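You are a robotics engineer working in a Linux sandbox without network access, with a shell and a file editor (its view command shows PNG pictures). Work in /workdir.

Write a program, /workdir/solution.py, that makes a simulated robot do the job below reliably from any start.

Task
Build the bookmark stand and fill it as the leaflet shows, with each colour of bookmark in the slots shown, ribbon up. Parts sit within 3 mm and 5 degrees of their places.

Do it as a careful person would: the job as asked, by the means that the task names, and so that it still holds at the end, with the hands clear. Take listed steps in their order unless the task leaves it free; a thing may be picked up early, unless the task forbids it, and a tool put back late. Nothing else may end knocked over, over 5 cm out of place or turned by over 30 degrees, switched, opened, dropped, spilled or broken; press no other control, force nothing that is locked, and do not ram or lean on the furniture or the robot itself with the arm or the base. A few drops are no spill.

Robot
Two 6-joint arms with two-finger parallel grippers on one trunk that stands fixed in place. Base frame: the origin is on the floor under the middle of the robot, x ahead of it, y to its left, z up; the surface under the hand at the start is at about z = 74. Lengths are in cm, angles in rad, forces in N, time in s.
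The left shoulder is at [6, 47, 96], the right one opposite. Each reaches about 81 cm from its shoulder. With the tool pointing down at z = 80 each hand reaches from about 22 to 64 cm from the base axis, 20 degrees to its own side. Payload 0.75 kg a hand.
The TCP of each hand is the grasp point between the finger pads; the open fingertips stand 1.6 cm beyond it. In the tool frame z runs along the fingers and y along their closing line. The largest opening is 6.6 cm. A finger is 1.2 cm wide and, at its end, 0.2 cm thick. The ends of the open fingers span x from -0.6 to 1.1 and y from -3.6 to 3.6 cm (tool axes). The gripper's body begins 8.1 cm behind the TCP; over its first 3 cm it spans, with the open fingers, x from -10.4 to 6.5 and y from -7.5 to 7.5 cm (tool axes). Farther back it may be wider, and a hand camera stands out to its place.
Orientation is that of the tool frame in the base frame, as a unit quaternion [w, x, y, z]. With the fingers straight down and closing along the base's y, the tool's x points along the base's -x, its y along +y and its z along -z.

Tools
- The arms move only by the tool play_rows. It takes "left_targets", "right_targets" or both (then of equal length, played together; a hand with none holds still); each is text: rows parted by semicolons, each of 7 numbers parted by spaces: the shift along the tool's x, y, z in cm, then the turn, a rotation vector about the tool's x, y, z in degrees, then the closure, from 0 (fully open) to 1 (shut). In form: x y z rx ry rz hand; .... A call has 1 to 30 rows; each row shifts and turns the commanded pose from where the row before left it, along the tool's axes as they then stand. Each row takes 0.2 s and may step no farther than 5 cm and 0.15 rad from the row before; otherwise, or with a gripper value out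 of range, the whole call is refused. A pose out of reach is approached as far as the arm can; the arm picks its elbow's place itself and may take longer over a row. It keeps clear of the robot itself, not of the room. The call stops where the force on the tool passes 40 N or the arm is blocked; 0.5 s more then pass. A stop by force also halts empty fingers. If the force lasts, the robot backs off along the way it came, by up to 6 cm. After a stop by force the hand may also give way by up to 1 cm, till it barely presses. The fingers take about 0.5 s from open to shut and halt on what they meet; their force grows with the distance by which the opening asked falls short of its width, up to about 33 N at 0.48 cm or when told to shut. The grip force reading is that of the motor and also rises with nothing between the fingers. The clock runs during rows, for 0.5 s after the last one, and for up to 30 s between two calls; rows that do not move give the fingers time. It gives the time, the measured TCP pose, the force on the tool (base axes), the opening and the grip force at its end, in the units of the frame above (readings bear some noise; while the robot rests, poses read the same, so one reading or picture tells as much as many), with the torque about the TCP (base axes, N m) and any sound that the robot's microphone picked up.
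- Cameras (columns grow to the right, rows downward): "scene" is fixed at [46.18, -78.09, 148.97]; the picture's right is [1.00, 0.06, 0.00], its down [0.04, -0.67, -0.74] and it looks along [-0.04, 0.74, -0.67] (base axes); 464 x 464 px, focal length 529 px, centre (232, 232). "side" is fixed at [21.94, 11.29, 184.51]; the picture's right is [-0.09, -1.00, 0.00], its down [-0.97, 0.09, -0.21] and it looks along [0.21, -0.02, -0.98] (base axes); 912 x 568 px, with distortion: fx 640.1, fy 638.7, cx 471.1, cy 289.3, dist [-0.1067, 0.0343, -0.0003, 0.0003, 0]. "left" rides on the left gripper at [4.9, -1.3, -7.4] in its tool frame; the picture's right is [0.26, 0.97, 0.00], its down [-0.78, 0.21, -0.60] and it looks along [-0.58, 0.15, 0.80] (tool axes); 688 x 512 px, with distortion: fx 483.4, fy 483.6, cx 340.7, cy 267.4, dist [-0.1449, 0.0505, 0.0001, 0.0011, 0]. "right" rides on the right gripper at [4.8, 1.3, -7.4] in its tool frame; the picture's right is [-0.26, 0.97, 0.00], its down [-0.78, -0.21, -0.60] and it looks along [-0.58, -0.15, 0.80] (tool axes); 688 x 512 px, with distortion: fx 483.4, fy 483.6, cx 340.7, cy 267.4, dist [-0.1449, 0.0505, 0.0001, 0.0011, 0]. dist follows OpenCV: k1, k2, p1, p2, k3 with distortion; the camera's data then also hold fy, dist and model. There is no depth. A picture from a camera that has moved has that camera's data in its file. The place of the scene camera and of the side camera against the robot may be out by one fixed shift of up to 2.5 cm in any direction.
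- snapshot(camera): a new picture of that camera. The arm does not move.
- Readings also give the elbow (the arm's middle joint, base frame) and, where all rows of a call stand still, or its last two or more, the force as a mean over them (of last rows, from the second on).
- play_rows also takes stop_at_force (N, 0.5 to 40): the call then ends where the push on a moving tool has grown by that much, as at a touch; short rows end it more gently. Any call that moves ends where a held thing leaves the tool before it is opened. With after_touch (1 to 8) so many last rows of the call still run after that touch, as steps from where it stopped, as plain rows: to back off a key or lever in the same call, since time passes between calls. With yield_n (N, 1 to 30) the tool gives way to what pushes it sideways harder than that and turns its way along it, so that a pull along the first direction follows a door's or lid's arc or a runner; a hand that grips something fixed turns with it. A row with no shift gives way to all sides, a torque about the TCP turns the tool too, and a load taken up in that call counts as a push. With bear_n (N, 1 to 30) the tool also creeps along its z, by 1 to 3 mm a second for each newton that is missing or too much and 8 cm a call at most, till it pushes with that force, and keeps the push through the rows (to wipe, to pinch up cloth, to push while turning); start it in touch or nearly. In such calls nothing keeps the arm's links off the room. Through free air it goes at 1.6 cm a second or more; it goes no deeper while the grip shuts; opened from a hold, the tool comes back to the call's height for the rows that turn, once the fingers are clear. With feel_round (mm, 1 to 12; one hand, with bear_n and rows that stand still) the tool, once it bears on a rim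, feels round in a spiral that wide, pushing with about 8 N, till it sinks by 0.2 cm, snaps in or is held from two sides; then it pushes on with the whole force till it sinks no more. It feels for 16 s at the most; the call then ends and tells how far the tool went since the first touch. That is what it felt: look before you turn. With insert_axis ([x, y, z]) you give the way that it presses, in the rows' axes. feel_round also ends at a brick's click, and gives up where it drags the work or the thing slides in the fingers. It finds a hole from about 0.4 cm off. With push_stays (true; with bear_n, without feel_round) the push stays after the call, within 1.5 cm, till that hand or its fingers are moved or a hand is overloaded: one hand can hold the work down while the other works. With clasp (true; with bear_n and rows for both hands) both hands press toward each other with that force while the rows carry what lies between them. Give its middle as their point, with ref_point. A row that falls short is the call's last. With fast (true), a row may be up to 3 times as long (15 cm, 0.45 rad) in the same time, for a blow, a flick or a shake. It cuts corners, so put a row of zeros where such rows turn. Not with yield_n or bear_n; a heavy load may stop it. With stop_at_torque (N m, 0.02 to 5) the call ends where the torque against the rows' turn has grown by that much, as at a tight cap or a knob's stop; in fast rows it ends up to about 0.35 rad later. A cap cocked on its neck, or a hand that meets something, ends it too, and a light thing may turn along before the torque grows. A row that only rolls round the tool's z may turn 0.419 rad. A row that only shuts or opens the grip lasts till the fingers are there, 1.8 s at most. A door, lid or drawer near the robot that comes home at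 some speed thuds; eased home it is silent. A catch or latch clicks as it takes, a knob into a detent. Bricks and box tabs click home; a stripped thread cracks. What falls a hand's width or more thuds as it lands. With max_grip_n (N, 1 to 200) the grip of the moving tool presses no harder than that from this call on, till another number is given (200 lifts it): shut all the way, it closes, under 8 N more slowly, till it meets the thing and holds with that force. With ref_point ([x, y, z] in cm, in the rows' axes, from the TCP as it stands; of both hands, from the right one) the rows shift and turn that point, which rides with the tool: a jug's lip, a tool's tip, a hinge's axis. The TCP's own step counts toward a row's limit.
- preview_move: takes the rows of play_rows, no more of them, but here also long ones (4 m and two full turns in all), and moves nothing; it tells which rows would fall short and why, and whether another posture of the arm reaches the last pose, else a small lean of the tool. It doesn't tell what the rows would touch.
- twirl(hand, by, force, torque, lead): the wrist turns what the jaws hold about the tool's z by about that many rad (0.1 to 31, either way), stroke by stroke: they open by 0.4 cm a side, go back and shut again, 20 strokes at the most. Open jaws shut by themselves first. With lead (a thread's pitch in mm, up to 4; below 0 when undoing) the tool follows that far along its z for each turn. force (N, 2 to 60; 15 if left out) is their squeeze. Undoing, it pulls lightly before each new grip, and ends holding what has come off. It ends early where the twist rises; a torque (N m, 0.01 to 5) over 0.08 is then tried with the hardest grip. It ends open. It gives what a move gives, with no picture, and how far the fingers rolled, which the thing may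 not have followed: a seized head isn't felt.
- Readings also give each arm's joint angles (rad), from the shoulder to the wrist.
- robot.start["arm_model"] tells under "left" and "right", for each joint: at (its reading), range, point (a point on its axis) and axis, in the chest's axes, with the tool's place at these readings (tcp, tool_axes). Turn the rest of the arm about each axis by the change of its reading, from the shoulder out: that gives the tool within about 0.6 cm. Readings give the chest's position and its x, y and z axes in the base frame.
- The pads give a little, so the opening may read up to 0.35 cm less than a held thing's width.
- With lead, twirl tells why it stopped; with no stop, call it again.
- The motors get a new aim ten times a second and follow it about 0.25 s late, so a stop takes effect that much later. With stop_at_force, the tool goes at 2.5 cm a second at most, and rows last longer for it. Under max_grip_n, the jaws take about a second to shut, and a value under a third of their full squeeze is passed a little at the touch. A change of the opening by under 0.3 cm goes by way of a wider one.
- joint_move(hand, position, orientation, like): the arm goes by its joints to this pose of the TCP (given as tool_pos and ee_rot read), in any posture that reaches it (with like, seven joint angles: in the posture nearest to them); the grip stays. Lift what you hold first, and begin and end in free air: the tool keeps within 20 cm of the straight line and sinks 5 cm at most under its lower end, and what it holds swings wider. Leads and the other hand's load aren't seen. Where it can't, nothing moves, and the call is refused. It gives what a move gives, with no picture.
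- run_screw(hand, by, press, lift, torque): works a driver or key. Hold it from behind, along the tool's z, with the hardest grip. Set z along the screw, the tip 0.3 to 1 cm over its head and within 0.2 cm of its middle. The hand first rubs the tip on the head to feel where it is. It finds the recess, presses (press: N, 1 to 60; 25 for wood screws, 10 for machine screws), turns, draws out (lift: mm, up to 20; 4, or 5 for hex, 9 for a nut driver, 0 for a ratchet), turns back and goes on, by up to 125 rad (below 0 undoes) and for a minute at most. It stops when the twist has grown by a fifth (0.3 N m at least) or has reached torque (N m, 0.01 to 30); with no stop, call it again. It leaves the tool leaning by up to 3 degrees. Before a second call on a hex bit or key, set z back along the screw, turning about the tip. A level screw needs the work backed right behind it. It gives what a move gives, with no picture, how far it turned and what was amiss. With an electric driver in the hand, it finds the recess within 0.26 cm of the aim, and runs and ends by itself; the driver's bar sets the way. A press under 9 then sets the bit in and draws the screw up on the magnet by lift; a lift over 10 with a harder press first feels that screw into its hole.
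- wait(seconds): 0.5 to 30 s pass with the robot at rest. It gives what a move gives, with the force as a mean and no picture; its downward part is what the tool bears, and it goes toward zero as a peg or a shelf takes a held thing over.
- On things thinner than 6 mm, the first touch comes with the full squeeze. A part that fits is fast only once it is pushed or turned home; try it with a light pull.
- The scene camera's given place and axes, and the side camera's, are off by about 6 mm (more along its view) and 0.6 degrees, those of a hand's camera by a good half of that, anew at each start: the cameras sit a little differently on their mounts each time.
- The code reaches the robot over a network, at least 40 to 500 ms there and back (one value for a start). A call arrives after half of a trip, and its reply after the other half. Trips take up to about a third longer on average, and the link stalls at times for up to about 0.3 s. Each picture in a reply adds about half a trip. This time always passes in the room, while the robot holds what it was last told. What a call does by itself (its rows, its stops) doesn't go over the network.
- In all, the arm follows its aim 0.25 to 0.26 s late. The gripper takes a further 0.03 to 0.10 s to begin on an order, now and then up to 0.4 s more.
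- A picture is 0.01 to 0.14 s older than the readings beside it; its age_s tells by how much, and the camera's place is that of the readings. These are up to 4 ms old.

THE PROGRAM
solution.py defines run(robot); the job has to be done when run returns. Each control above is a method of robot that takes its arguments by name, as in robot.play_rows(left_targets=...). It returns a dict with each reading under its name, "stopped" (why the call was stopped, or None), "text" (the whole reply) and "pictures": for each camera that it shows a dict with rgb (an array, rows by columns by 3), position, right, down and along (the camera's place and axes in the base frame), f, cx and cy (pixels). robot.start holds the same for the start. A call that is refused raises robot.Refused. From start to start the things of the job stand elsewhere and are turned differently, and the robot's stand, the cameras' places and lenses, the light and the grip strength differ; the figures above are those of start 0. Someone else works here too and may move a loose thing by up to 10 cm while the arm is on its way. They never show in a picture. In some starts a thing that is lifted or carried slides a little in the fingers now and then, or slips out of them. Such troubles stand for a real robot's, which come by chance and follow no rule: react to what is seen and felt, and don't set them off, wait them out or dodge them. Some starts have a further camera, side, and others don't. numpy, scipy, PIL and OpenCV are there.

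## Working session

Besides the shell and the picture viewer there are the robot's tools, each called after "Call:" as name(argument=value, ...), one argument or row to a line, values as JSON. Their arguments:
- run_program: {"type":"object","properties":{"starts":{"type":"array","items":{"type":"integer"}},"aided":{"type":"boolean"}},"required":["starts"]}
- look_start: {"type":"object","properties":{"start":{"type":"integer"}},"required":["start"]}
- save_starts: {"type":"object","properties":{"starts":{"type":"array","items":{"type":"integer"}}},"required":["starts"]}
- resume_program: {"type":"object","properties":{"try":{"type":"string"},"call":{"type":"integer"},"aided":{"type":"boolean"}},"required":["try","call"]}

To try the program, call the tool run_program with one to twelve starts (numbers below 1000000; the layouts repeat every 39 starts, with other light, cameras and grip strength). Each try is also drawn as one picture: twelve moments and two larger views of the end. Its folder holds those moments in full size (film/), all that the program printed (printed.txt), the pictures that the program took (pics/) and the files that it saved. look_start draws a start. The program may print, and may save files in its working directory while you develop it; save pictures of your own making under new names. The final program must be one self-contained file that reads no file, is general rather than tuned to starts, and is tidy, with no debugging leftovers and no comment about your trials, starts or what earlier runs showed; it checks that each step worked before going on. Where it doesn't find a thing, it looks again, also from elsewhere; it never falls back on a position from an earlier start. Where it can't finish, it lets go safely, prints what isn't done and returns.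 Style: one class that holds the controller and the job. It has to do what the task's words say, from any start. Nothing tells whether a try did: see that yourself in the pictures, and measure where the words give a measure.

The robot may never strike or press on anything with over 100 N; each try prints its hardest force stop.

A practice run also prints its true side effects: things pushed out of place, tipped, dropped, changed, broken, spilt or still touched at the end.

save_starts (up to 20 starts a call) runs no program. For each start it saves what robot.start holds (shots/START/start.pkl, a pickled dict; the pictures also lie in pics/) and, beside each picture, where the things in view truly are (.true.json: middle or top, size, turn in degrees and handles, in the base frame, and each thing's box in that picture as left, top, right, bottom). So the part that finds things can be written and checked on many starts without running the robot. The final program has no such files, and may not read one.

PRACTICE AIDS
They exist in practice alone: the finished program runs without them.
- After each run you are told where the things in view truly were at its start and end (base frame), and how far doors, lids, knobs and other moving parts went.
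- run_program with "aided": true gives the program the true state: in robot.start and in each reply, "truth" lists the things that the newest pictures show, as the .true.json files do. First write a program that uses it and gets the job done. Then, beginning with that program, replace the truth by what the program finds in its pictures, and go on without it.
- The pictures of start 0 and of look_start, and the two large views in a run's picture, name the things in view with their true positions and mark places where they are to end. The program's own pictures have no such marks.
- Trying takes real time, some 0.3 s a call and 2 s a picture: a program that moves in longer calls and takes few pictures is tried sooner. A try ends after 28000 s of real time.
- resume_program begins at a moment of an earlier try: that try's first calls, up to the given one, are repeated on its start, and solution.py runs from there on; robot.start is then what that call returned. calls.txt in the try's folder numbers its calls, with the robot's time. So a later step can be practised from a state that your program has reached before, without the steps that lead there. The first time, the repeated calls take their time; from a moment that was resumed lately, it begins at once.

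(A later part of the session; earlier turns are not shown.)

Call:
run_program(
  starts=[146,147,148,149,150,151,152,153,154,155,156,157],
)

```text
start 146: the program ran to its end; ended at 1063 s after 628 calls; force stops 0; side effects: none; picture: runs/042_start146/film.png
truly, at the start (base frame, cm): bookmark stand base middle [44.6, -0.2, 74.7], turned 164.0 degrees; stepped side middle [63.9, 34.7, 80.1], turned -90.0 degrees; stepped side middle [63.9, 20.3, 80.1], turned -90.0 degrees; slotted rail middle [44.4, 33.8, 75.9], turned -81.0 degrees; slotted rail middle [50.7, 27.5, 75.9], turned -90.0 degrees; pink sign middle [55.3, 27.5, 76.8], turned -90.0 degrees; blue back board middle [59.5, 27.5, 77.6], turned -90.0 degrees; green bookmark middle [58.5, -37.5, 82.7], turned -88.0 degrees; pink bookmark middle [49.6, -43.5, 82.7], turned -88.0 degrees; yellow bookmark middle [48.9, -26.2, 82.7], turned -88.0 degrees; blue bookmark middle [58.0, -31.7, 82.7], turned -88.0 degrees; yellow bookmark middle [58.6, -43.3, 82.7], turned -88.0 degrees; blue bookmark middle [49.5, -37.7, 82.7], turned -88.0 degrees; green bookmark middle [49.3, -31.9, 82.7], turned -88.0 degrees; pink bookmark middle [58.2, -25.9, 82.7], turned -88.0 degrees; wood parts board middle [54.5, 27.5, 75.9], turned -90.0 degrees
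truly, at the end (base frame, cm): bookmark stand base middle [29.9, 4.1, 74.7], turned 92.0 degrees; stepped side middle [30.4, -7.0, 77.7], turned 2.0 degrees; stepped side middle [29.5, 15.4, 77.7], turned 2.0 degrees; slotted rail middle [33.4, 4.3, 80.5], turned -88.0 degrees; slotted rail middle [27.8, 4.1, 77.3], turned -88.0 degrees; pink sign middle [24.6, 3.9, 77.6], turned -88.0 degrees; blue back board middle [35.3, 4.4, 81.4], turned -88.0 degrees; green bookmark middle [33.3, 1.8, 87.8], turned 92.0 degrees; pink bookmark middle [27.5, 6.6, 84.6], turned 92.0 degrees; yellow bookmark middle [27.9, 1.6, 84.6], turned 92.0 degrees; blue bookmark middle [33.1, 6.8, 87.8], turned 92.0 degrees; yellow bookmark middle [33.0, 11.9, 87.8], turned -87.0 degrees; blue bookmark middle [28.3, -3.6, 84.6], turned 92.0 degrees; green bookmark middle [27.3, 11.8, 84.6], turned 92.0 degrees; pink bookmark middle [33.8, -3.4, 87.8], turned -88.0 degrees; bookmark holder middle [53.8, -34.7, 75.6], turned -89.0 degrees
The stand is built and filled.

start 147: the program ran to its end; ended at 1103 s after 550 calls; force stops 0; side effects: none; picture: runs/042_start147/film.png
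truly, at the start (base frame, cm): bookmark stand base middle [50.7, 5.0, 74.7], turned -96.0 degrees; stepped side middle [58.9, 44.7, 80.1], turned -90.0 degrees; stepped side middle [58.9, 30.3, 80.1], turned -90.0 degrees; slotted rail middle [30.0, 30.3, 75.1], turned 74.0 degrees; slotted rail middle [41.3, 35.9, 75.9], turned 81.0 degrees; pink sign middle [50.3, 37.5, 76.8], turned -90.0 degrees; blue back board middle [54.5, 37.5, 77.6], turned -90.0 degrees; green bookmark middle [53.5, -26.8, 82.7], turned -84.0 degrees; pink bookmark middle [45.2, -33.5, 82.7], turned -84.0 degrees; yellow bookmark middle [43.0, -16.3, 82.7], turned -84.0 degrees; blue bookmark middle [52.6, -21.0, 82.7], turned -84.0 degrees; yellow bookmark middle [54.2, -32.5, 82.7], turned -84.0 degrees; blue bookmark middle [44.6, -27.8, 82.7], turned -84.0 degrees; green bookmark middle [43.9, -22.0, 82.7], turned -84.0 degrees; pink bookmark middle [52.3, -15.2, 82.7], turned -84.0 degrees; wood parts board middle [49.5, 37.5, 75.9], turned -90.0 degrees
truly, at the end (base frame, cm): bookmark stand base middle [29.6, 4.2, 74.7], turned -88.0 degrees; stepped side middle [30.0, -7.0, 77.7], turned 2.0 degrees; stepped side middle [29.3, 15.4, 77.7], turned 2.0 degrees; slotted rail middle [27.4, 4.2, 77.3], turned 92.0 degrees; slotted rail middle [33.0, 4.3, 80.5], turned 92.0 degrees; pink sign middle [24.3, 4.1, 77.6], turned -88.0 degrees; blue back board middle [35.0, 4.4, 81.4], turned -88.0 degrees; green bookmark middle [33.3, 1.8, 87.8], turned -88.0 degrees; pink bookmark middle [27.5, 6.8, 84.6], turned -88.0 degrees; yellow bookmark middle [27.5, 1.7, 84.6], turned -89.0 degrees; blue bookmark middle [32.7, 6.8, 87.8], turned -88.0 degrees; yellow bookmark middle [32.7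, 12.0, 87.8], turned -88.0 degrees; blue bookmark middle [27.5, -3.5, 84.6], turned -88.0 degrees; green bookmark middle [27.4, 11.9, 84.6], turned -88.0 degrees; pink bookmark middle [33.1, -3.3, 87.8], turned -88.0 degrees; wood parts board middle [49.5, 37.5, 75.9], turned -90.0 degrees
The stand is built and filled.

start 148: the program ran to its end; ended at 1259 s after 664 calls; force stops 0; side effects: none; picture: runs/042_start148/film.png
truly, at the start (base frame, cm): bookmark stand base middle [52.8, 1.6, 74.7], turned -98.0 degrees; stepped side middle [58.9, 39.7, 80.1], turned -90.0 degrees; stepped side middle [58.9, 25.3, 80.1], turned -90.0 degrees; slotted rail middle [31.9, 6.8, 75.1], turned 109.0 degrees; slotted rail middle [35.0, 36.8, 75.6], turned -62.0 degrees; pink sign middle [50.3, 32.5, 76.8], turned -90.0 degrees; blue back board middle [54.5, 32.5, 77.6], turned -90.0 degrees; green bookmark middle [53.2, -29.9, 82.7], turned -90.0 degrees; pink bookmark middle [44.2, -35.7, 82.7], turned -90.0 degrees; yellow bookmark middle [43.9, -18.3, 82.7], turned -90.0 degrees; blue bookmark middle [52.9, -24.1, 82.7], turned -90.0 degrees; yellow bookmark middle [53.2, -35.7, 82.7], turned -90.0 degrees; blue bookmark middle [44.2, -29.9, 82.7], turned -90.0 degrees; green bookmark middle [44.2, -24.1, 82.7], turned -90.0 degrees; pink bookmark middle [53.2, -18.3, 82.7], turned -90.0 degrees; bookmark holder middle [48.5, -27.0, 75.6], turned -90.0 degrees
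truly, at the end (base frame, cm): bookmark stand base middle [29.1, 4.0, 74.7], turned -89.0 degrees; stepped side middle [29.4, -7.2, 77.7], turned 1.0 degrees; stepped side middle [28.8, 15.2, 77.7], turned 1.0 degrees; slotted rail middle [26.9, 3.9, 77.3], turned -89.0 degrees; slotted rail middle [32.5, 4.1, 80.5], turned -89.0 degrees; pink sign middle [23.7, 3.8, 77.6], turned -89.0 degrees; blue back board middle [34.5, 4.1, 81.4], turned -89.0 degrees; green bookmark middle [32.7, 1.6, 87.8], turned 91.0 degrees; pink bookmark middle [26.8, 6.5, 84.6], turned 91.0 degrees; yellow bookmark middle [27.1, 1.4, 84.6], turned 91.0 degrees; blue bookmark middle [32.3, 6.7, 87.8], turned 91.0 degrees; yellow bookmark middle [32.1, 11.7, 87.8], turned 91.0 degrees; blue bookmark middle [27.3, -3.7, 84.6], turned 91.0 degrees; green bookmark middle [26.5, 11.6, 84.6], turned 91.0 degrees; pink bookmark middle [32.7, -3.6, 87.8], turned 91.0 degrees; bookmark holder middle [48.5, -27.0, 75.6], turned -90.0 degrees
The stand is built and filled.

start 149: the program ran to its end; ended at 1227 s after 663 calls; force stops 0; side effects: none; picture: runs/042_start149/film.png
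truly, at the start (base frame, cm): bookmark stand base middle [51.9, -6.4, 74.7], turned -162.0 degrees; stepped side middle [63.9, 34.7, 80.1], turned -90.0 degrees; stepped side middle [63.9, 20.3, 80.1], turned -90.0 degrees; slotted rail middle [45.3, 27.5, 75.9], turned -90.0 degrees; slotted rail middle [38.0, 29.6, 75.1], turned 77.0 degrees; pink sign middle [55.3, 27.5, 76.8], turned -90.0 degrees; blue back board middle [59.5, 27.5, 77.6], turned -90.0 degrees; green bookmark middle [58.4, -38.2, 82.7], turned -89.0 degrees; pink bookmark middle [49.5, -44.2, 82.7], turned -89.0 degrees; yellow bookmark middle [48.8, -26.8, 82.7], turned -89.0 degrees; blue bookmark middle [57.9, -32.4, 82.7], turned -89.0 degrees; yellow bookmark middle [58.5, -44.0, 82.7], turned -89.0 degrees; blue bookmark middle [49.4, -38.4, 82.7], turned -89.0 degrees; green bookmark middle [49.2, -32.6, 82.7], turned -89.0 degrees; pink bookmark middle [58.1, -26.6, 82.7], turned -89.0 degrees; bookmark holder middle [53.7, -35.4, 75.6], turned -89.0 degrees
truly, at the end (base frame, cm): bookmark stand base middle [29.8, 3.9, 74.7], turned -92.0 degrees; stepped side middle [29.4, -7.2, 77.7], turned -2.0 degrees; stepped side middle [30.2, 15.2, 77.7], turned -2.0 degrees; slotted rail middle [27.6, 4.1, 77.3], turned 88.0 degrees; slotted rail middle [33.2, 3.9, 80.5], turned 88.0 degrees; pink sign middle [24.4, 4.2, 77.6], turned -92.0 degrees; blue back board middle [35.2, 3.8, 81.4], turned -92.0 degrees; green bookmark middle [33.2, 1.4, 87.8], turned 88.0 degrees; pink bookmark middle [27.6, 6.7, 84.6], turned 88.0 degrees; yellow bookmark middle [27.3, 1.6, 84.6], turned 88.0 degrees; blue bookmark middle [33.1, 6.5, 87.8], turned 88.0 degrees; yellow bookmark middle [33.5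, 11.6, 87.8], turned 88.0 degrees; blue bookmark middle [27.2, -3.5, 84.6], turned 88.0 degrees; green bookmark middle [27.8, 11.8, 84.6], turned 88.0 degrees; pink bookmark middle [33.0, -3.8, 87.8], turned 88.0 degrees; bookmark holder middle [53.7, -35.4, 75.6], turned -89.0 degrees
Trouble: the rail 2 has moved.
The stand is built and filled.

start 150: the program ran to its end; ended at 928 s after 518 calls; force stops 0; side effects: none; picture: runs/042_start150/film.png
truly, at the start (base frame, cm): bookmark stand base middle [54.4, -3.2, 74.7], turned -84.0 degrees; stepped side middle [63.9, 34.7, 80.1], turned -90.0 degrees; stepped side middle [63.9, 20.3, 80.1], turned -90.0 degrees; slotted rail middle [36.8, 33.7, 75.5], turned -55.0 degrees; slotted rail middle [34.1, -2.0, 75.1], turned 85.0 degrees; pink sign middle [55.3, 27.5, 76.8], turned -90.0 degrees; blue back board middle [59.5, 27.5, 77.6], turned -90.0 degrees; green bookmark middle [59.6, -34.6, 82.7], turned -81.0 degrees; pink bookmark middle [51.6, -41.7, 82.7], turned -81.0 degrees; yellow bookmark middle [48.6, -24.6, 82.7], turned -81.0 degrees; blue bookmark middle [58.4, -28.9, 82.7], turned -81.0 degrees; yellow bookmark middle [60.5, -40.3, 82.7], turned -81.0 degrees; blue bookmark middle [50.7, -36.0, 82.7], turned -81.0 degrees; green bookmark middle [49.8, -30.3, 82.7], turned -81.0 degrees; pink bookmark middle [57.8, -23.1, 82.7], turned -81.0 degrees; wood parts board middle [54.5, 27.5, 75.9], turned -90.0 degrees
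truly, at the end (base frame, cm): bookmark stand base middle [29.8, 3.6, 74.7], turned -90.0 degrees; stepped side middle [29.9, -7.5, 77.7], turned 0.0 degrees; stepped side middle [29.7, 14.9, 77.7], turned 0.0 degrees; slotted rail middle [33.2, 3.7, 80.5], turned 91.0 degrees; slotted rail middle [27.6, 3.6, 77.3], turned -89.0 degrees; pink sign middle [24.4, 3.6, 77.6], turned -89.0 degrees; blue back board middle [35.2, 3.7, 81.4], turned -89.0 degrees; green bookmark middle [33.2, 1.2, 87.8], turned -89.0 degrees; pink bookmark middle [27.7, 6.1, 84.6], turned -89.0 degrees; yellow bookmark middle [27.5, 1.1, 84.6], turned -89.0 degrees; blue bookmark middle [33.4, 6.4, 87.8], turned -89.0 degrees; yellow bookmark middle [33.3, 11.4, 87.8], turned -89.0 degrees; blue bookmark middle [27.6, -4.0, 84.6], turned -90.0 degrees; green bookmark middle [27.6, 11.3, 84.6], turned -90.0 degrees; pink bookmark middle [33.3, -3.9, 87.8], turned -89.0 degrees; bookmark holder middle [54.5, -32.5, 75.6], turned -81.0 degrees
The stand is built and filled.

start 151: the program ran to its end; ended at 1241 s after 596 calls; force stops 0; side effects: none; picture: runs/042_start151/film.png
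truly, at the start (base frame, cm): bookmark stand base middle [41.6, -7.4, 74.7], turned 105.0 degrees; stepped side middle [58.9, 29.7, 80.1], turned -90.0 degrees; stepped side middle [58.9, 15.3, 80.1], turned -90.0 degrees; slotted rail middle [36.9, 22.5, 75.7], turned -113.0 degrees; slotted rail middle [45.7, 22.5, 75.9], turned -90.0 degrees; pink sign middle [50.3, 22.5, 76.8], turned -90.0 degrees; blue back board middle [54.5, 22.5, 77.6], turned -90.0 degrees; green bookmark middle [53.2, -39.9, 82.7], turned -90.0 degrees; pink bookmark middle [44.2, -45.7, 82.7], turned -90.0 degrees; yellow bookmark middle [43.8, -28.3, 82.7], turned -90.0 degrees; blue bookmark middle [52.8, -34.1, 82.7], turned -90.0 degrees; yellow bookmark middle [53.2, -45.7, 82.7], turned -90.0 degrees; blue bookmark middle [44.2, -39.9, 82.7], turned -90.0 degrees; green bookmark middle [44.2, -34.1, 82.7], turned -90.0 degrees; pink bookmark middle [53.2, -28.3, 82.7], turned -90.0 degrees; bookmark holder middle [48.5, -37.0, 75.6], turned -90.0 degrees
truly, at the end (base frame, cm): bookmark stand base middle [29.0, 4.0, 74.7], turned 91.0 degrees; stepped side middle [29.2, -7.1, 77.7], turned 1.0 degrees; stepped side middle [28.9, 15.3, 77.7], turned 1.0 degrees; slotted rail middle [32.5, 4.1, 80.5], turned -89.0 degrees; slotted rail middle [26.9, 4.1, 77.3], turned 91.0 degrees; pink sign middle [23.6, 4.0, 77.6], turned -89.0 degrees; blue back board middle [34.4, 4.1, 81.4], turned -89.0 degrees; green bookmark middle [32.3, 1.7, 87.8], turned 91.0 degrees; pink bookmark middle [26.6, 6.6, 84.6], turned 91.0 degrees; yellow bookmark middle [26.7, 1.6, 84.6], turned 91.0 degrees; blue bookmark middle [32.6, 6.7, 87.8], turned 91.0 degrees; yellow bookmark middle [32.3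, 11.8, 87.8], turned 91.0 degrees; blue bookmark middle [26.7, -3.6, 84.6], turned 91.0 degrees; green bookmark middle [26.6, 11.8, 84.6], turned 91.0 degrees; pink bookmark middle [32.6, -3.5, 87.8], turned 90.0 degrees; bookmark holder middle [48.5, -37.0, 75.6], turned -90.0 degrees
The stand is built and filled.

start 152: the program ran to its end; ended at 1972 s after 923 calls; force stops 0; side effects: none; picture: runs/042_start152/film.png
truly, at the start (base frame, cm): bookmark stand base middle [29.4, -12.5, 74.7], turned 83.0 degrees; stepped side middle [58.9, 39.7, 80.1], turned -90.0 degrees; stepped side middle [58.9, 25.3, 80.1], turned -90.0 degrees; slotted rail middle [40.3, 32.5, 75.9], turned -90.0 degrees; slotted rail middle [45.2, 34.6, 75.9], turned -85.0 degrees; pink sign middle [50.3, 32.5, 76.8], turned -90.0 degrees; blue back board middle [54.5, 32.5, 77.6], turned -90.0 degrees; green bookmark middle [53.2, -29.9, 82.7], turned -90.0 degrees; pink bookmark middle [44.2, -35.7, 82.7], turned -90.0 degrees; yellow bookmark middle [43.8, -18.3, 82.7], turned -90.0 degrees; blue bookmark middle [52.8, -24.1, 82.7], turned -90.0 degrees; yellow bookmark middle [53.2, -35.7, 82.7], turned -90.0 degrees; blue bookmark middle [44.2, -29.9, 82.7], turned -90.0 degrees; green bookmark middle [44.2, -24.1, 82.7], turned -90.0 degrees; pink bookmark middle [53.2, -18.3, 82.7], turned -90.0 degrees; wood parts board middle [49.5, 32.5, 75.9], turned -90.0 degrees
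truly, at the end (base frame, cm): bookmark stand base middle [28.5, 4.1, 74.7], turned 90.0 degrees; stepped side middle [28.4, -7.1, 77.7], turned 0.0 degrees; stepped side middle [28.5, 15.3, 77.7], turned 0.0 degrees; slotted rail middle [31.9, 4.2, 80.5], turned -90.0 degrees; slotted rail middle [26.3, 4.2, 77.3], turned 90.0 degrees; pink sign middle [23.1, 4.2, 77.6], turned -90.0 degrees; blue back board middle [33.8, 4.1, 81.4], turned -90.0 degrees; green bookmark middle [31.6, 1.6, 87.8], turned -90.0 degrees; pink bookmark middle [26.1, 6.8, 84.6], turned -90.0 degrees; yellow bookmark middle [26.0, 1.7, 84.6], turned -90.0 degrees; blue bookmark middle [31.9, 6.6, 87.8], turned -90.0 degrees; yellow bookmark middle [31.8, 11.7, 87.8], turned -90.0 degrees; blue bookmark middle [26.3, -3.5, 84.6], turned -90.0 degrees; green bookmark middle [26.1, 11.9, 84.6], turned -90.0 degrees; pink bookmark middle [31.6, -3.4, 87.8], turned -90.0 degrees; bookmark holder middle [48.5, -27.0, 75.6], turned -90.0 degrees
Trouble: the side 2 has moved.
Trouble: the side 2 has moved.
Not in place: right side, left side, front rail, sign.

start 153: the program ran to its end; ended at 1155 s after 714 calls; force stops 0; side effects: none; picture: runs/042_start153/film.png
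truly, at the start (base frame, cm): bookmark stand base middle [51.6, -2.8, 74.7], turned 57.0 degrees; stepped side middle [63.9, 34.7, 80.1], turned -90.0 degrees; stepped side middle [63.9, 20.3, 80.1], turned -90.0 degrees; slotted rail middle [40.6, 31.1, 75.1], turned -94.0 degrees; slotted rail middle [50.7, 27.5, 75.9], turned -90.0 degrees; pink sign middle [55.3, 27.5, 76.8], turned -90.0 degrees; blue back board middle [59.5, 27.5, 77.6], turned -90.0 degrees; green bookmark middle [58.2, -34.9, 82.7], turned -90.0 degrees; pink bookmark middle [49.2, -40.7, 82.7], turned -90.0 degrees; yellow bookmark middle [48.8, -23.3, 82.7], turned -90.0 degrees; blue bookmark middle [57.8, -29.1, 82.7], turned -90.0 degrees; yellow bookmark middle [58.2, -40.7, 82.7], turned -90.0 degrees; blue bookmark middle [49.2, -34.9, 82.7], turned -90.0 degrees; green bookmark middle [49.2, -29.1, 82.7], turned -90.0 degrees; pink bookmark middle [58.2, -23.3, 82.7], turned -90.0 degrees; wood parts board middle [54.5, 27.5, 75.9], turned -90.0 degrees
truly, at the end (base frame, cm): bookmark stand base middle [29.8, 4.1, 74.7], turned 89.0 degrees; stepped side middle [29.5, -7.1, 77.7], turned -1.0 degrees; stepped side middle [30.1, 15.3, 77.7], turned -1.0 degrees; slotted rail middle [33.2, 4.1, 80.5], turned 88.0 degrees; slotted rail middle [27.6, 4.2, 77.3], turned 88.0 degrees; pink sign middle [24.4, 4.2, 77.6], turned -91.0 degrees; blue back board middle [35.2, 4.0, 81.4], turned -91.0 degrees; green bookmark middle [33.0, 1.6, 87.8], turned -92.0 degrees; pink bookmark middle [27.5, 6.9, 84.6], turned -92.0 degrees; yellow bookmark middle [27.4, 1.8, 84.6], turned -92.0 degrees; blue bookmark middle [33.0, 6.7, 87.8], turned -92.0 degrees; yellow bookmark middle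 [33.2, 11.8, 87.8], turned -92.0 degrees; blue bookmark middle [27.3, -3.3, 84.6], turned -92.0 degrees; green bookmark middle [27.7, 11.9, 84.6], turned -92.0 degrees; pink bookmark middle [32.8, -3.6, 87.8], turned -92.0 degrees; bookmark holder middle [53.5, -32.0, 75.6], turned -90.0 degrees
Not in place: right side.

start 154: the program ran to its end; ended at 1321 s after 705 calls; force stops 0; side effects: none; picture: runs/042_start154/film.png
truly, at the start (base frame, cm): bookmark stand base middle [52.0, -1.0, 74.7], turned 29.0 degrees; stepped side middle [63.9, 34.7, 80.1], turned -90.0 degrees; stepped side middle [63.9, 20.3, 80.1], turned -90.0 degrees; slotted rail middle [34.3, 27.5, 75.1], turned 121.0 degrees; slotted rail middle [50.7, 27.5, 75.9], turned -90.0 degrees; pink sign middle [55.3, 27.5, 76.8], turned -90.0 degrees; blue back board middle [59.5, 27.5, 77.6], turned -90.0 degrees; green bookmark middle [58.4, -36.4, 82.7], turned -86.0 degrees; pink bookmark middle [49.9, -42.8, 82.7], turned -86.0 degrees; yellow bookmark middle [48.3, -25.5, 82.7], turned -86.0 degrees; blue bookmark middle [57.7, -30.6, 82.7], turned -86.0 degrees; yellow bookmark middle [58.8, -42.2, 82.7], turned -86.0 degrees; blue bookmark middle [49.4, -37.0, 82.7], turned -86.0 degrees; green bookmark middle [49.0, -31.3, 82.7], turned -86.0 degrees; pink bookmark middle [57.6, -24.8, 82.7], turned -86.0 degrees; wood parts board middle [54.5, 27.5, 75.9], turned -90.0 degrees
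truly, at the end (base frame, cm): bookmark stand base middle [30.2, 4.0, 74.7], turned 88.0 degrees; stepped side middle [29.9, -7.2, 77.7], turned -2.0 degrees; stepped side middle [30.6, 15.2, 77.7], turned -2.0 degrees; slotted rail middle [28.1, 4.1, 77.3], turned -92.0 degrees; slotted rail middle [33.7, 4.0, 80.5], turned 88.0 degrees; pink sign middle [24.8, 4.2, 77.6], turned -92.0 degrees; blue back board middle [35.6, 3.8, 81.4], turned -92.0 degrees; green bookmark middle [33.4, 1.5, 87.8], turned 88.0 degrees; pink bookmark middle [28.3, 6.5, 84.6], turned 88.0 degrees; yellow bookmark middle [28.0, 1.6, 84.6], turned 87.0 degrees; blue bookmark middle [33.9, 6.5, 87.8], turned 88.0 degrees; yellow bookmark middle [34.1, 11.5, 87.8], turned 88.0 degrees; blue bookmark middle [27.7, -3.7, 84.6], turned 88.0 degrees; green bookmark middle [28.5, 11.8, 84.6], turned 88.0 degrees; pink bookmark middle [33.3, -3.6, 87.8], turned 88.0 degrees; bookmark holder middle [53.6, -33.8, 75.6], turned -86.0 degrees
Trouble: the back board slipped out of the fingers.
The stand is built and filled.

start 155: the program ran to its end; ended at 931 s after 520 calls; force stops 0; side effects: none; picture: runs/042_start155/film.png
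truly, at the start (base frame, cm): bookmark stand base middle [43.4, -3.1, 74.7], turned -147.0 degrees; stepped side middle [58.9, 34.7, 80.1], turned -90.0 degrees; stepped side middle [58.9, 20.3, 80.1], turned -90.0 degrees; slotted rail middle [37.1, 28.2, 75.1], turned -91.0 degrees; slotted rail middle [45.7, 27.5, 75.9], turned -90.0 degrees; pink sign middle [50.3, 27.5, 76.8], turned -90.0 degrees; blue back board middle [54.5, 27.5, 77.6], turned -90.0 degrees; green bookmark middle [53.2, -34.9, 82.7], turned -90.0 degrees; pink bookmark middle [44.2, -40.7, 82.7], turned -90.0 degrees; yellow bookmark middle [43.8, -23.3, 82.7], turned -90.0 degrees; blue bookmark middle [52.8, -29.1, 82.7], turned -90.0 degrees; yellow bookmark middle [53.2, -40.7, 82.7], turned -90.0 degrees; blue bookmark middle [44.2, -34.9, 82.7], turned -90.0 degrees; green bookmark middle [44.2, -29.1, 82.7], turned -90.0 degrees; pink bookmark middle [53.2, -23.3, 82.7], turned -90.0 degrees; wood parts board middle [49.5, 27.5, 75.9], turned -90.0 degrees
truly, at the end (base frame, cm): bookmark stand base middle [28.6, 3.9, 74.7], turned -90.0 degrees; stepped side middle [28.6, -7.2, 77.7], turned 0.0 degrees; stepped side middle [28.6, 15.2, 77.7], turned 0.0 degrees; slotted rail middle [32.0, 4.0, 80.5], turned 90.0 degrees; slotted rail middle [26.4, 4.0, 77.3], turned 90.0 degrees; pink sign middle [23.2, 4.0, 77.6], turned -90.0 degrees; blue back board middle [34.0, 4.0, 81.4], turned -90.0 degrees; green bookmark middle [32.0, 1.5, 87.8], turned -90.0 degrees; pink bookmark middle [26.2, 6.6, 84.6], turned -91.0 degrees; yellow bookmark middle [26.6, 1.4, 84.6], turned -90.0 degrees; blue bookmark middle [32.2, 6.6, 87.8], turned -90.0 degrees; yellow bookmark middle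 [31.8, 11.7, 87.8], turned -90.0 degrees; blue bookmark middle [26.2, -3.7, 84.6], turned -91.0 degrees; green bookmark middle [26.6, 11.7, 84.6], turned -90.0 degrees; pink bookmark middle [31.8, -3.6, 87.8], turned -90.0 degrees; bookmark holder middle [48.5, -32.0, 75.6], turned -90.0 degrees
The stand is built and filled.

start 156: the program ran to its end; ended at 1074 s after 595 calls; force stops 0; side effects: none; picture: runs/042_start156/film.png
truly, at the start (base frame, cm): bookmark stand base middle [49.9, -6.3, 74.7], turned -161.0 degrees; stepped side middle [63.9, 34.7, 80.1], turned -90.0 degrees; stepped side middle [63.9, 20.3, 80.1], turned -90.0 degrees; slotted rail middle [38.8, 29.9, 75.6], turned 130.0 degrees; slotted rail middle [50.7, 27.5, 75.9], turned -90.0 degrees; pink sign middle [55.3, 27.5, 76.8], turned -90.0 degrees; blue back board middle [59.5, 27.5, 77.6], turned -90.0 degrees; green bookmark middle [58.1, -37.0, 82.7], turned -91.0 degrees; pink bookmark middle [49.0, -42.7, 82.7], turned -91.0 degrees; yellow bookmark middle [48.9, -25.3, 82.7], turned -91.0 degrees; blue bookmark middle [57.8, -31.2, 82.7], turned -91.0 degrees; yellow bookmark middle [58.0, -42.8, 82.7], turned -91.0 degrees; blue bookmark middle [49.1, -36.9, 82.7], turned -91.0 degrees; green bookmark middle [49.1, -31.1, 82.7], turned -91.0 degrees; pink bookmark middle [58.2, -25.4, 82.7], turned -91.0 degrees; wood parts board middle [54.5, 27.5, 75.9], turned -90.0 degrees
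truly, at the end (base frame, cm): bookmark stand base middle [29.8, 3.8, 74.7], turned -92.0 degrees; stepped side middle [29.4, -7.4, 77.7], turned -2.0 degrees; stepped side middle [30.2, 15.0, 77.7], turned -2.0 degrees; slotted rail middle [27.6, 3.9, 77.3], turned 88.0 degrees; slotted rail middle [33.2, 3.7, 80.5], turned 88.0 degrees; pink sign middle [24.4, 4.0, 77.6], turned -92.0 degrees; blue back board middle [35.1, 3.6, 81.4], turned -92.0 degrees; green bookmark middle [33.1, 1.2, 87.8], turned -91.0 degrees; pink bookmark middle [27.5, 6.5, 84.6], turned -92.0 degrees; yellow bookmark middle [27.7, 1.4, 84.6], turned -92.0 degrees; blue bookmark middle [33.4, 6.3, 87.8], turned -92.0 degrees; yellow bookmark middle [33.5, 11.3, 87.8], turned -92.0 degrees; blue bookmark middle [27.5, -3.7, 84.6], turned -92.0 degrees; green bookmark middle [27.6, 11.6, 84.6], turned -92.0 degrees; pink bookmark middle [32.7, -4.0, 87.8], turned -92.0 degrees; bookmark holder middle [53.4, -34.1, 75.6], turned -91.0 degrees
The stand is built and filled.

start 157: the program ran to its end; ended at 898 s after 530 calls; force stops 0; side effects: none; picture: runs/042_start157/film.png
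truly, at the start (base frame, cm): bookmark stand base middle [40.7, -7.3, 74.7], turned 9.0 degrees; stepped side middle [63.9, 34.7, 80.1], turned -90.0 degrees; stepped side middle [63.9, 20.3, 80.1], turned -90.0 degrees; slotted rail middle [35.3, 33.1, 75.1], turned -67.0 degrees; slotted rail middle [50.7, 27.5, 75.9], turned -90.0 degrees; pink sign middle [55.3, 27.5, 76.8], turned -90.0 degrees; blue back board middle [59.5, 27.5, 77.6], turned -90.0 degrees; green bookmark middle [57.7, -37.4, 82.7], turned -93.0 degrees; pink bookmark middle [48.4, -42.7, 82.7], turned -93.0 degrees; yellow bookmark middle [49.0, -25.3, 82.7], turned -93.0 degrees; blue bookmark middle [57.7, -31.5, 82.7], turned -93.0 degrees; yellow bookmark middle [57.4, -43.1, 82.7], turned -93.0 degrees; blue bookmark middle [48.7, -36.9, 82.7], turned -93.0 degrees; green bookmark middle [49.0, -31.1, 82.7], turned -93.0 degrees; pink bookmark middle [58.3, -25.8, 82.7], turned -93.0 degrees; wood parts board middle [54.5, 27.5, 75.9], turned -90.0 degrees
truly, at the end (base frame, cm): bookmark stand base middle [30.2, 3.4, 74.7], turned 88.0 degrees; stepped side middle [29.8, -7.7, 77.7], turned -2.0 degrees; stepped side middle [30.6, 14.7, 77.7], turned -2.0 degrees; slotted rail middle [28.0, 3.6, 77.3], turned -92.0 degrees; slotted rail middle [33.6, 3.4, 80.5], turned -92.0 degrees; pink sign middle [24.8, 3.6, 77.6], turned -92.0 degrees; blue back board middle [35.6, 3.3, 81.4], turned -92.0 degrees; green bookmark middle [33.7, 0.9, 87.8], turned -92.0 degrees; pink bookmark middle [28.1, 6.1, 84.6], turned -93.0 degrees; yellow bookmark middle [28.1, 1.1, 84.6], turned 88.0 degrees; blue bookmark middle [33.8, 6.0, 87.8], turned -92.0 degrees; yellow bookmark middle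 [34.0, 11.0, 87.8], turned -92.0 degrees; blue bookmark middle [27.5, -4.0, 84.6], turned 88.0 degrees; green bookmark middle [28.2, 11.3, 84.6], turned 88.0 degrees; pink bookmark middle [33.5, -4.2, 87.8], turned -92.0 degrees; bookmark holder middle [53.2, -34.2, 75.6], turned -93.0 degrees
The stand is built and filled.
```

```bash
cd /workdir/dev; ls; cmp ../solution.py keep_final_042.py && echo same
```

```text
__pycache__
a1.py
a10.py
a11.py
a12.py
a2.py
a3.py
a4.py
a5.py
a6.py
a7.py
a8.py
a9.py
arm.py
b1.py
b2.py
b3.py
b4.py
b5.py
b6.py
bak031
bak036
bak040
base0.py
bl.py
bl2.py
build.py
c1.py
c2.py
c3.py
c4.py
c5.py
c6.py
c7.py
c8.py
core.py
core_ctx4.bak
d1.py
d10.py
d11.py
d12.py
d13.py
d14.py
d15.py
d16.py
d17.py
d18.py
d19.py
d2.py
d20.py
d21.py
d22.py
d23.py
d24.py
d25.py
d26.py
d3.py
d4.py
d5.py
d6.py
d7.py
d8.py
d9.py
disc.py
dry.py
dsum.py
e.py
e1.py
e2.py
e3.py
e4.py
e5.py
e6.py
ed.py
exp1.py
exp10.py
exp11.py
exp12.py
exp2.py
exp3.py
exp4.py
exp5.py
exp6.py
exp7.py
exp8.py
exp9.py
find.py
find_ctx4.bak
foot.py
geo.py
hook.py
job.py
job_ctx4.bak
keep_015.py
keep_final_027.py
keep_final_029.py
keep_final_030.py
keep_final_031.py
keep_final_036.py
keep_final_040.py
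keep_final_042.py
kin.py
layouts.pkl
lg
mc.py
mc2.py
mc3.py
o1.txt
o2.txt
parts.py
plan.py
prof.py
rep.py
resume.txt
rs.py
rs2.py
show.py
sm
sol.py
t0.py
truth.py
tt.py
v0.py
vis.py
same
```

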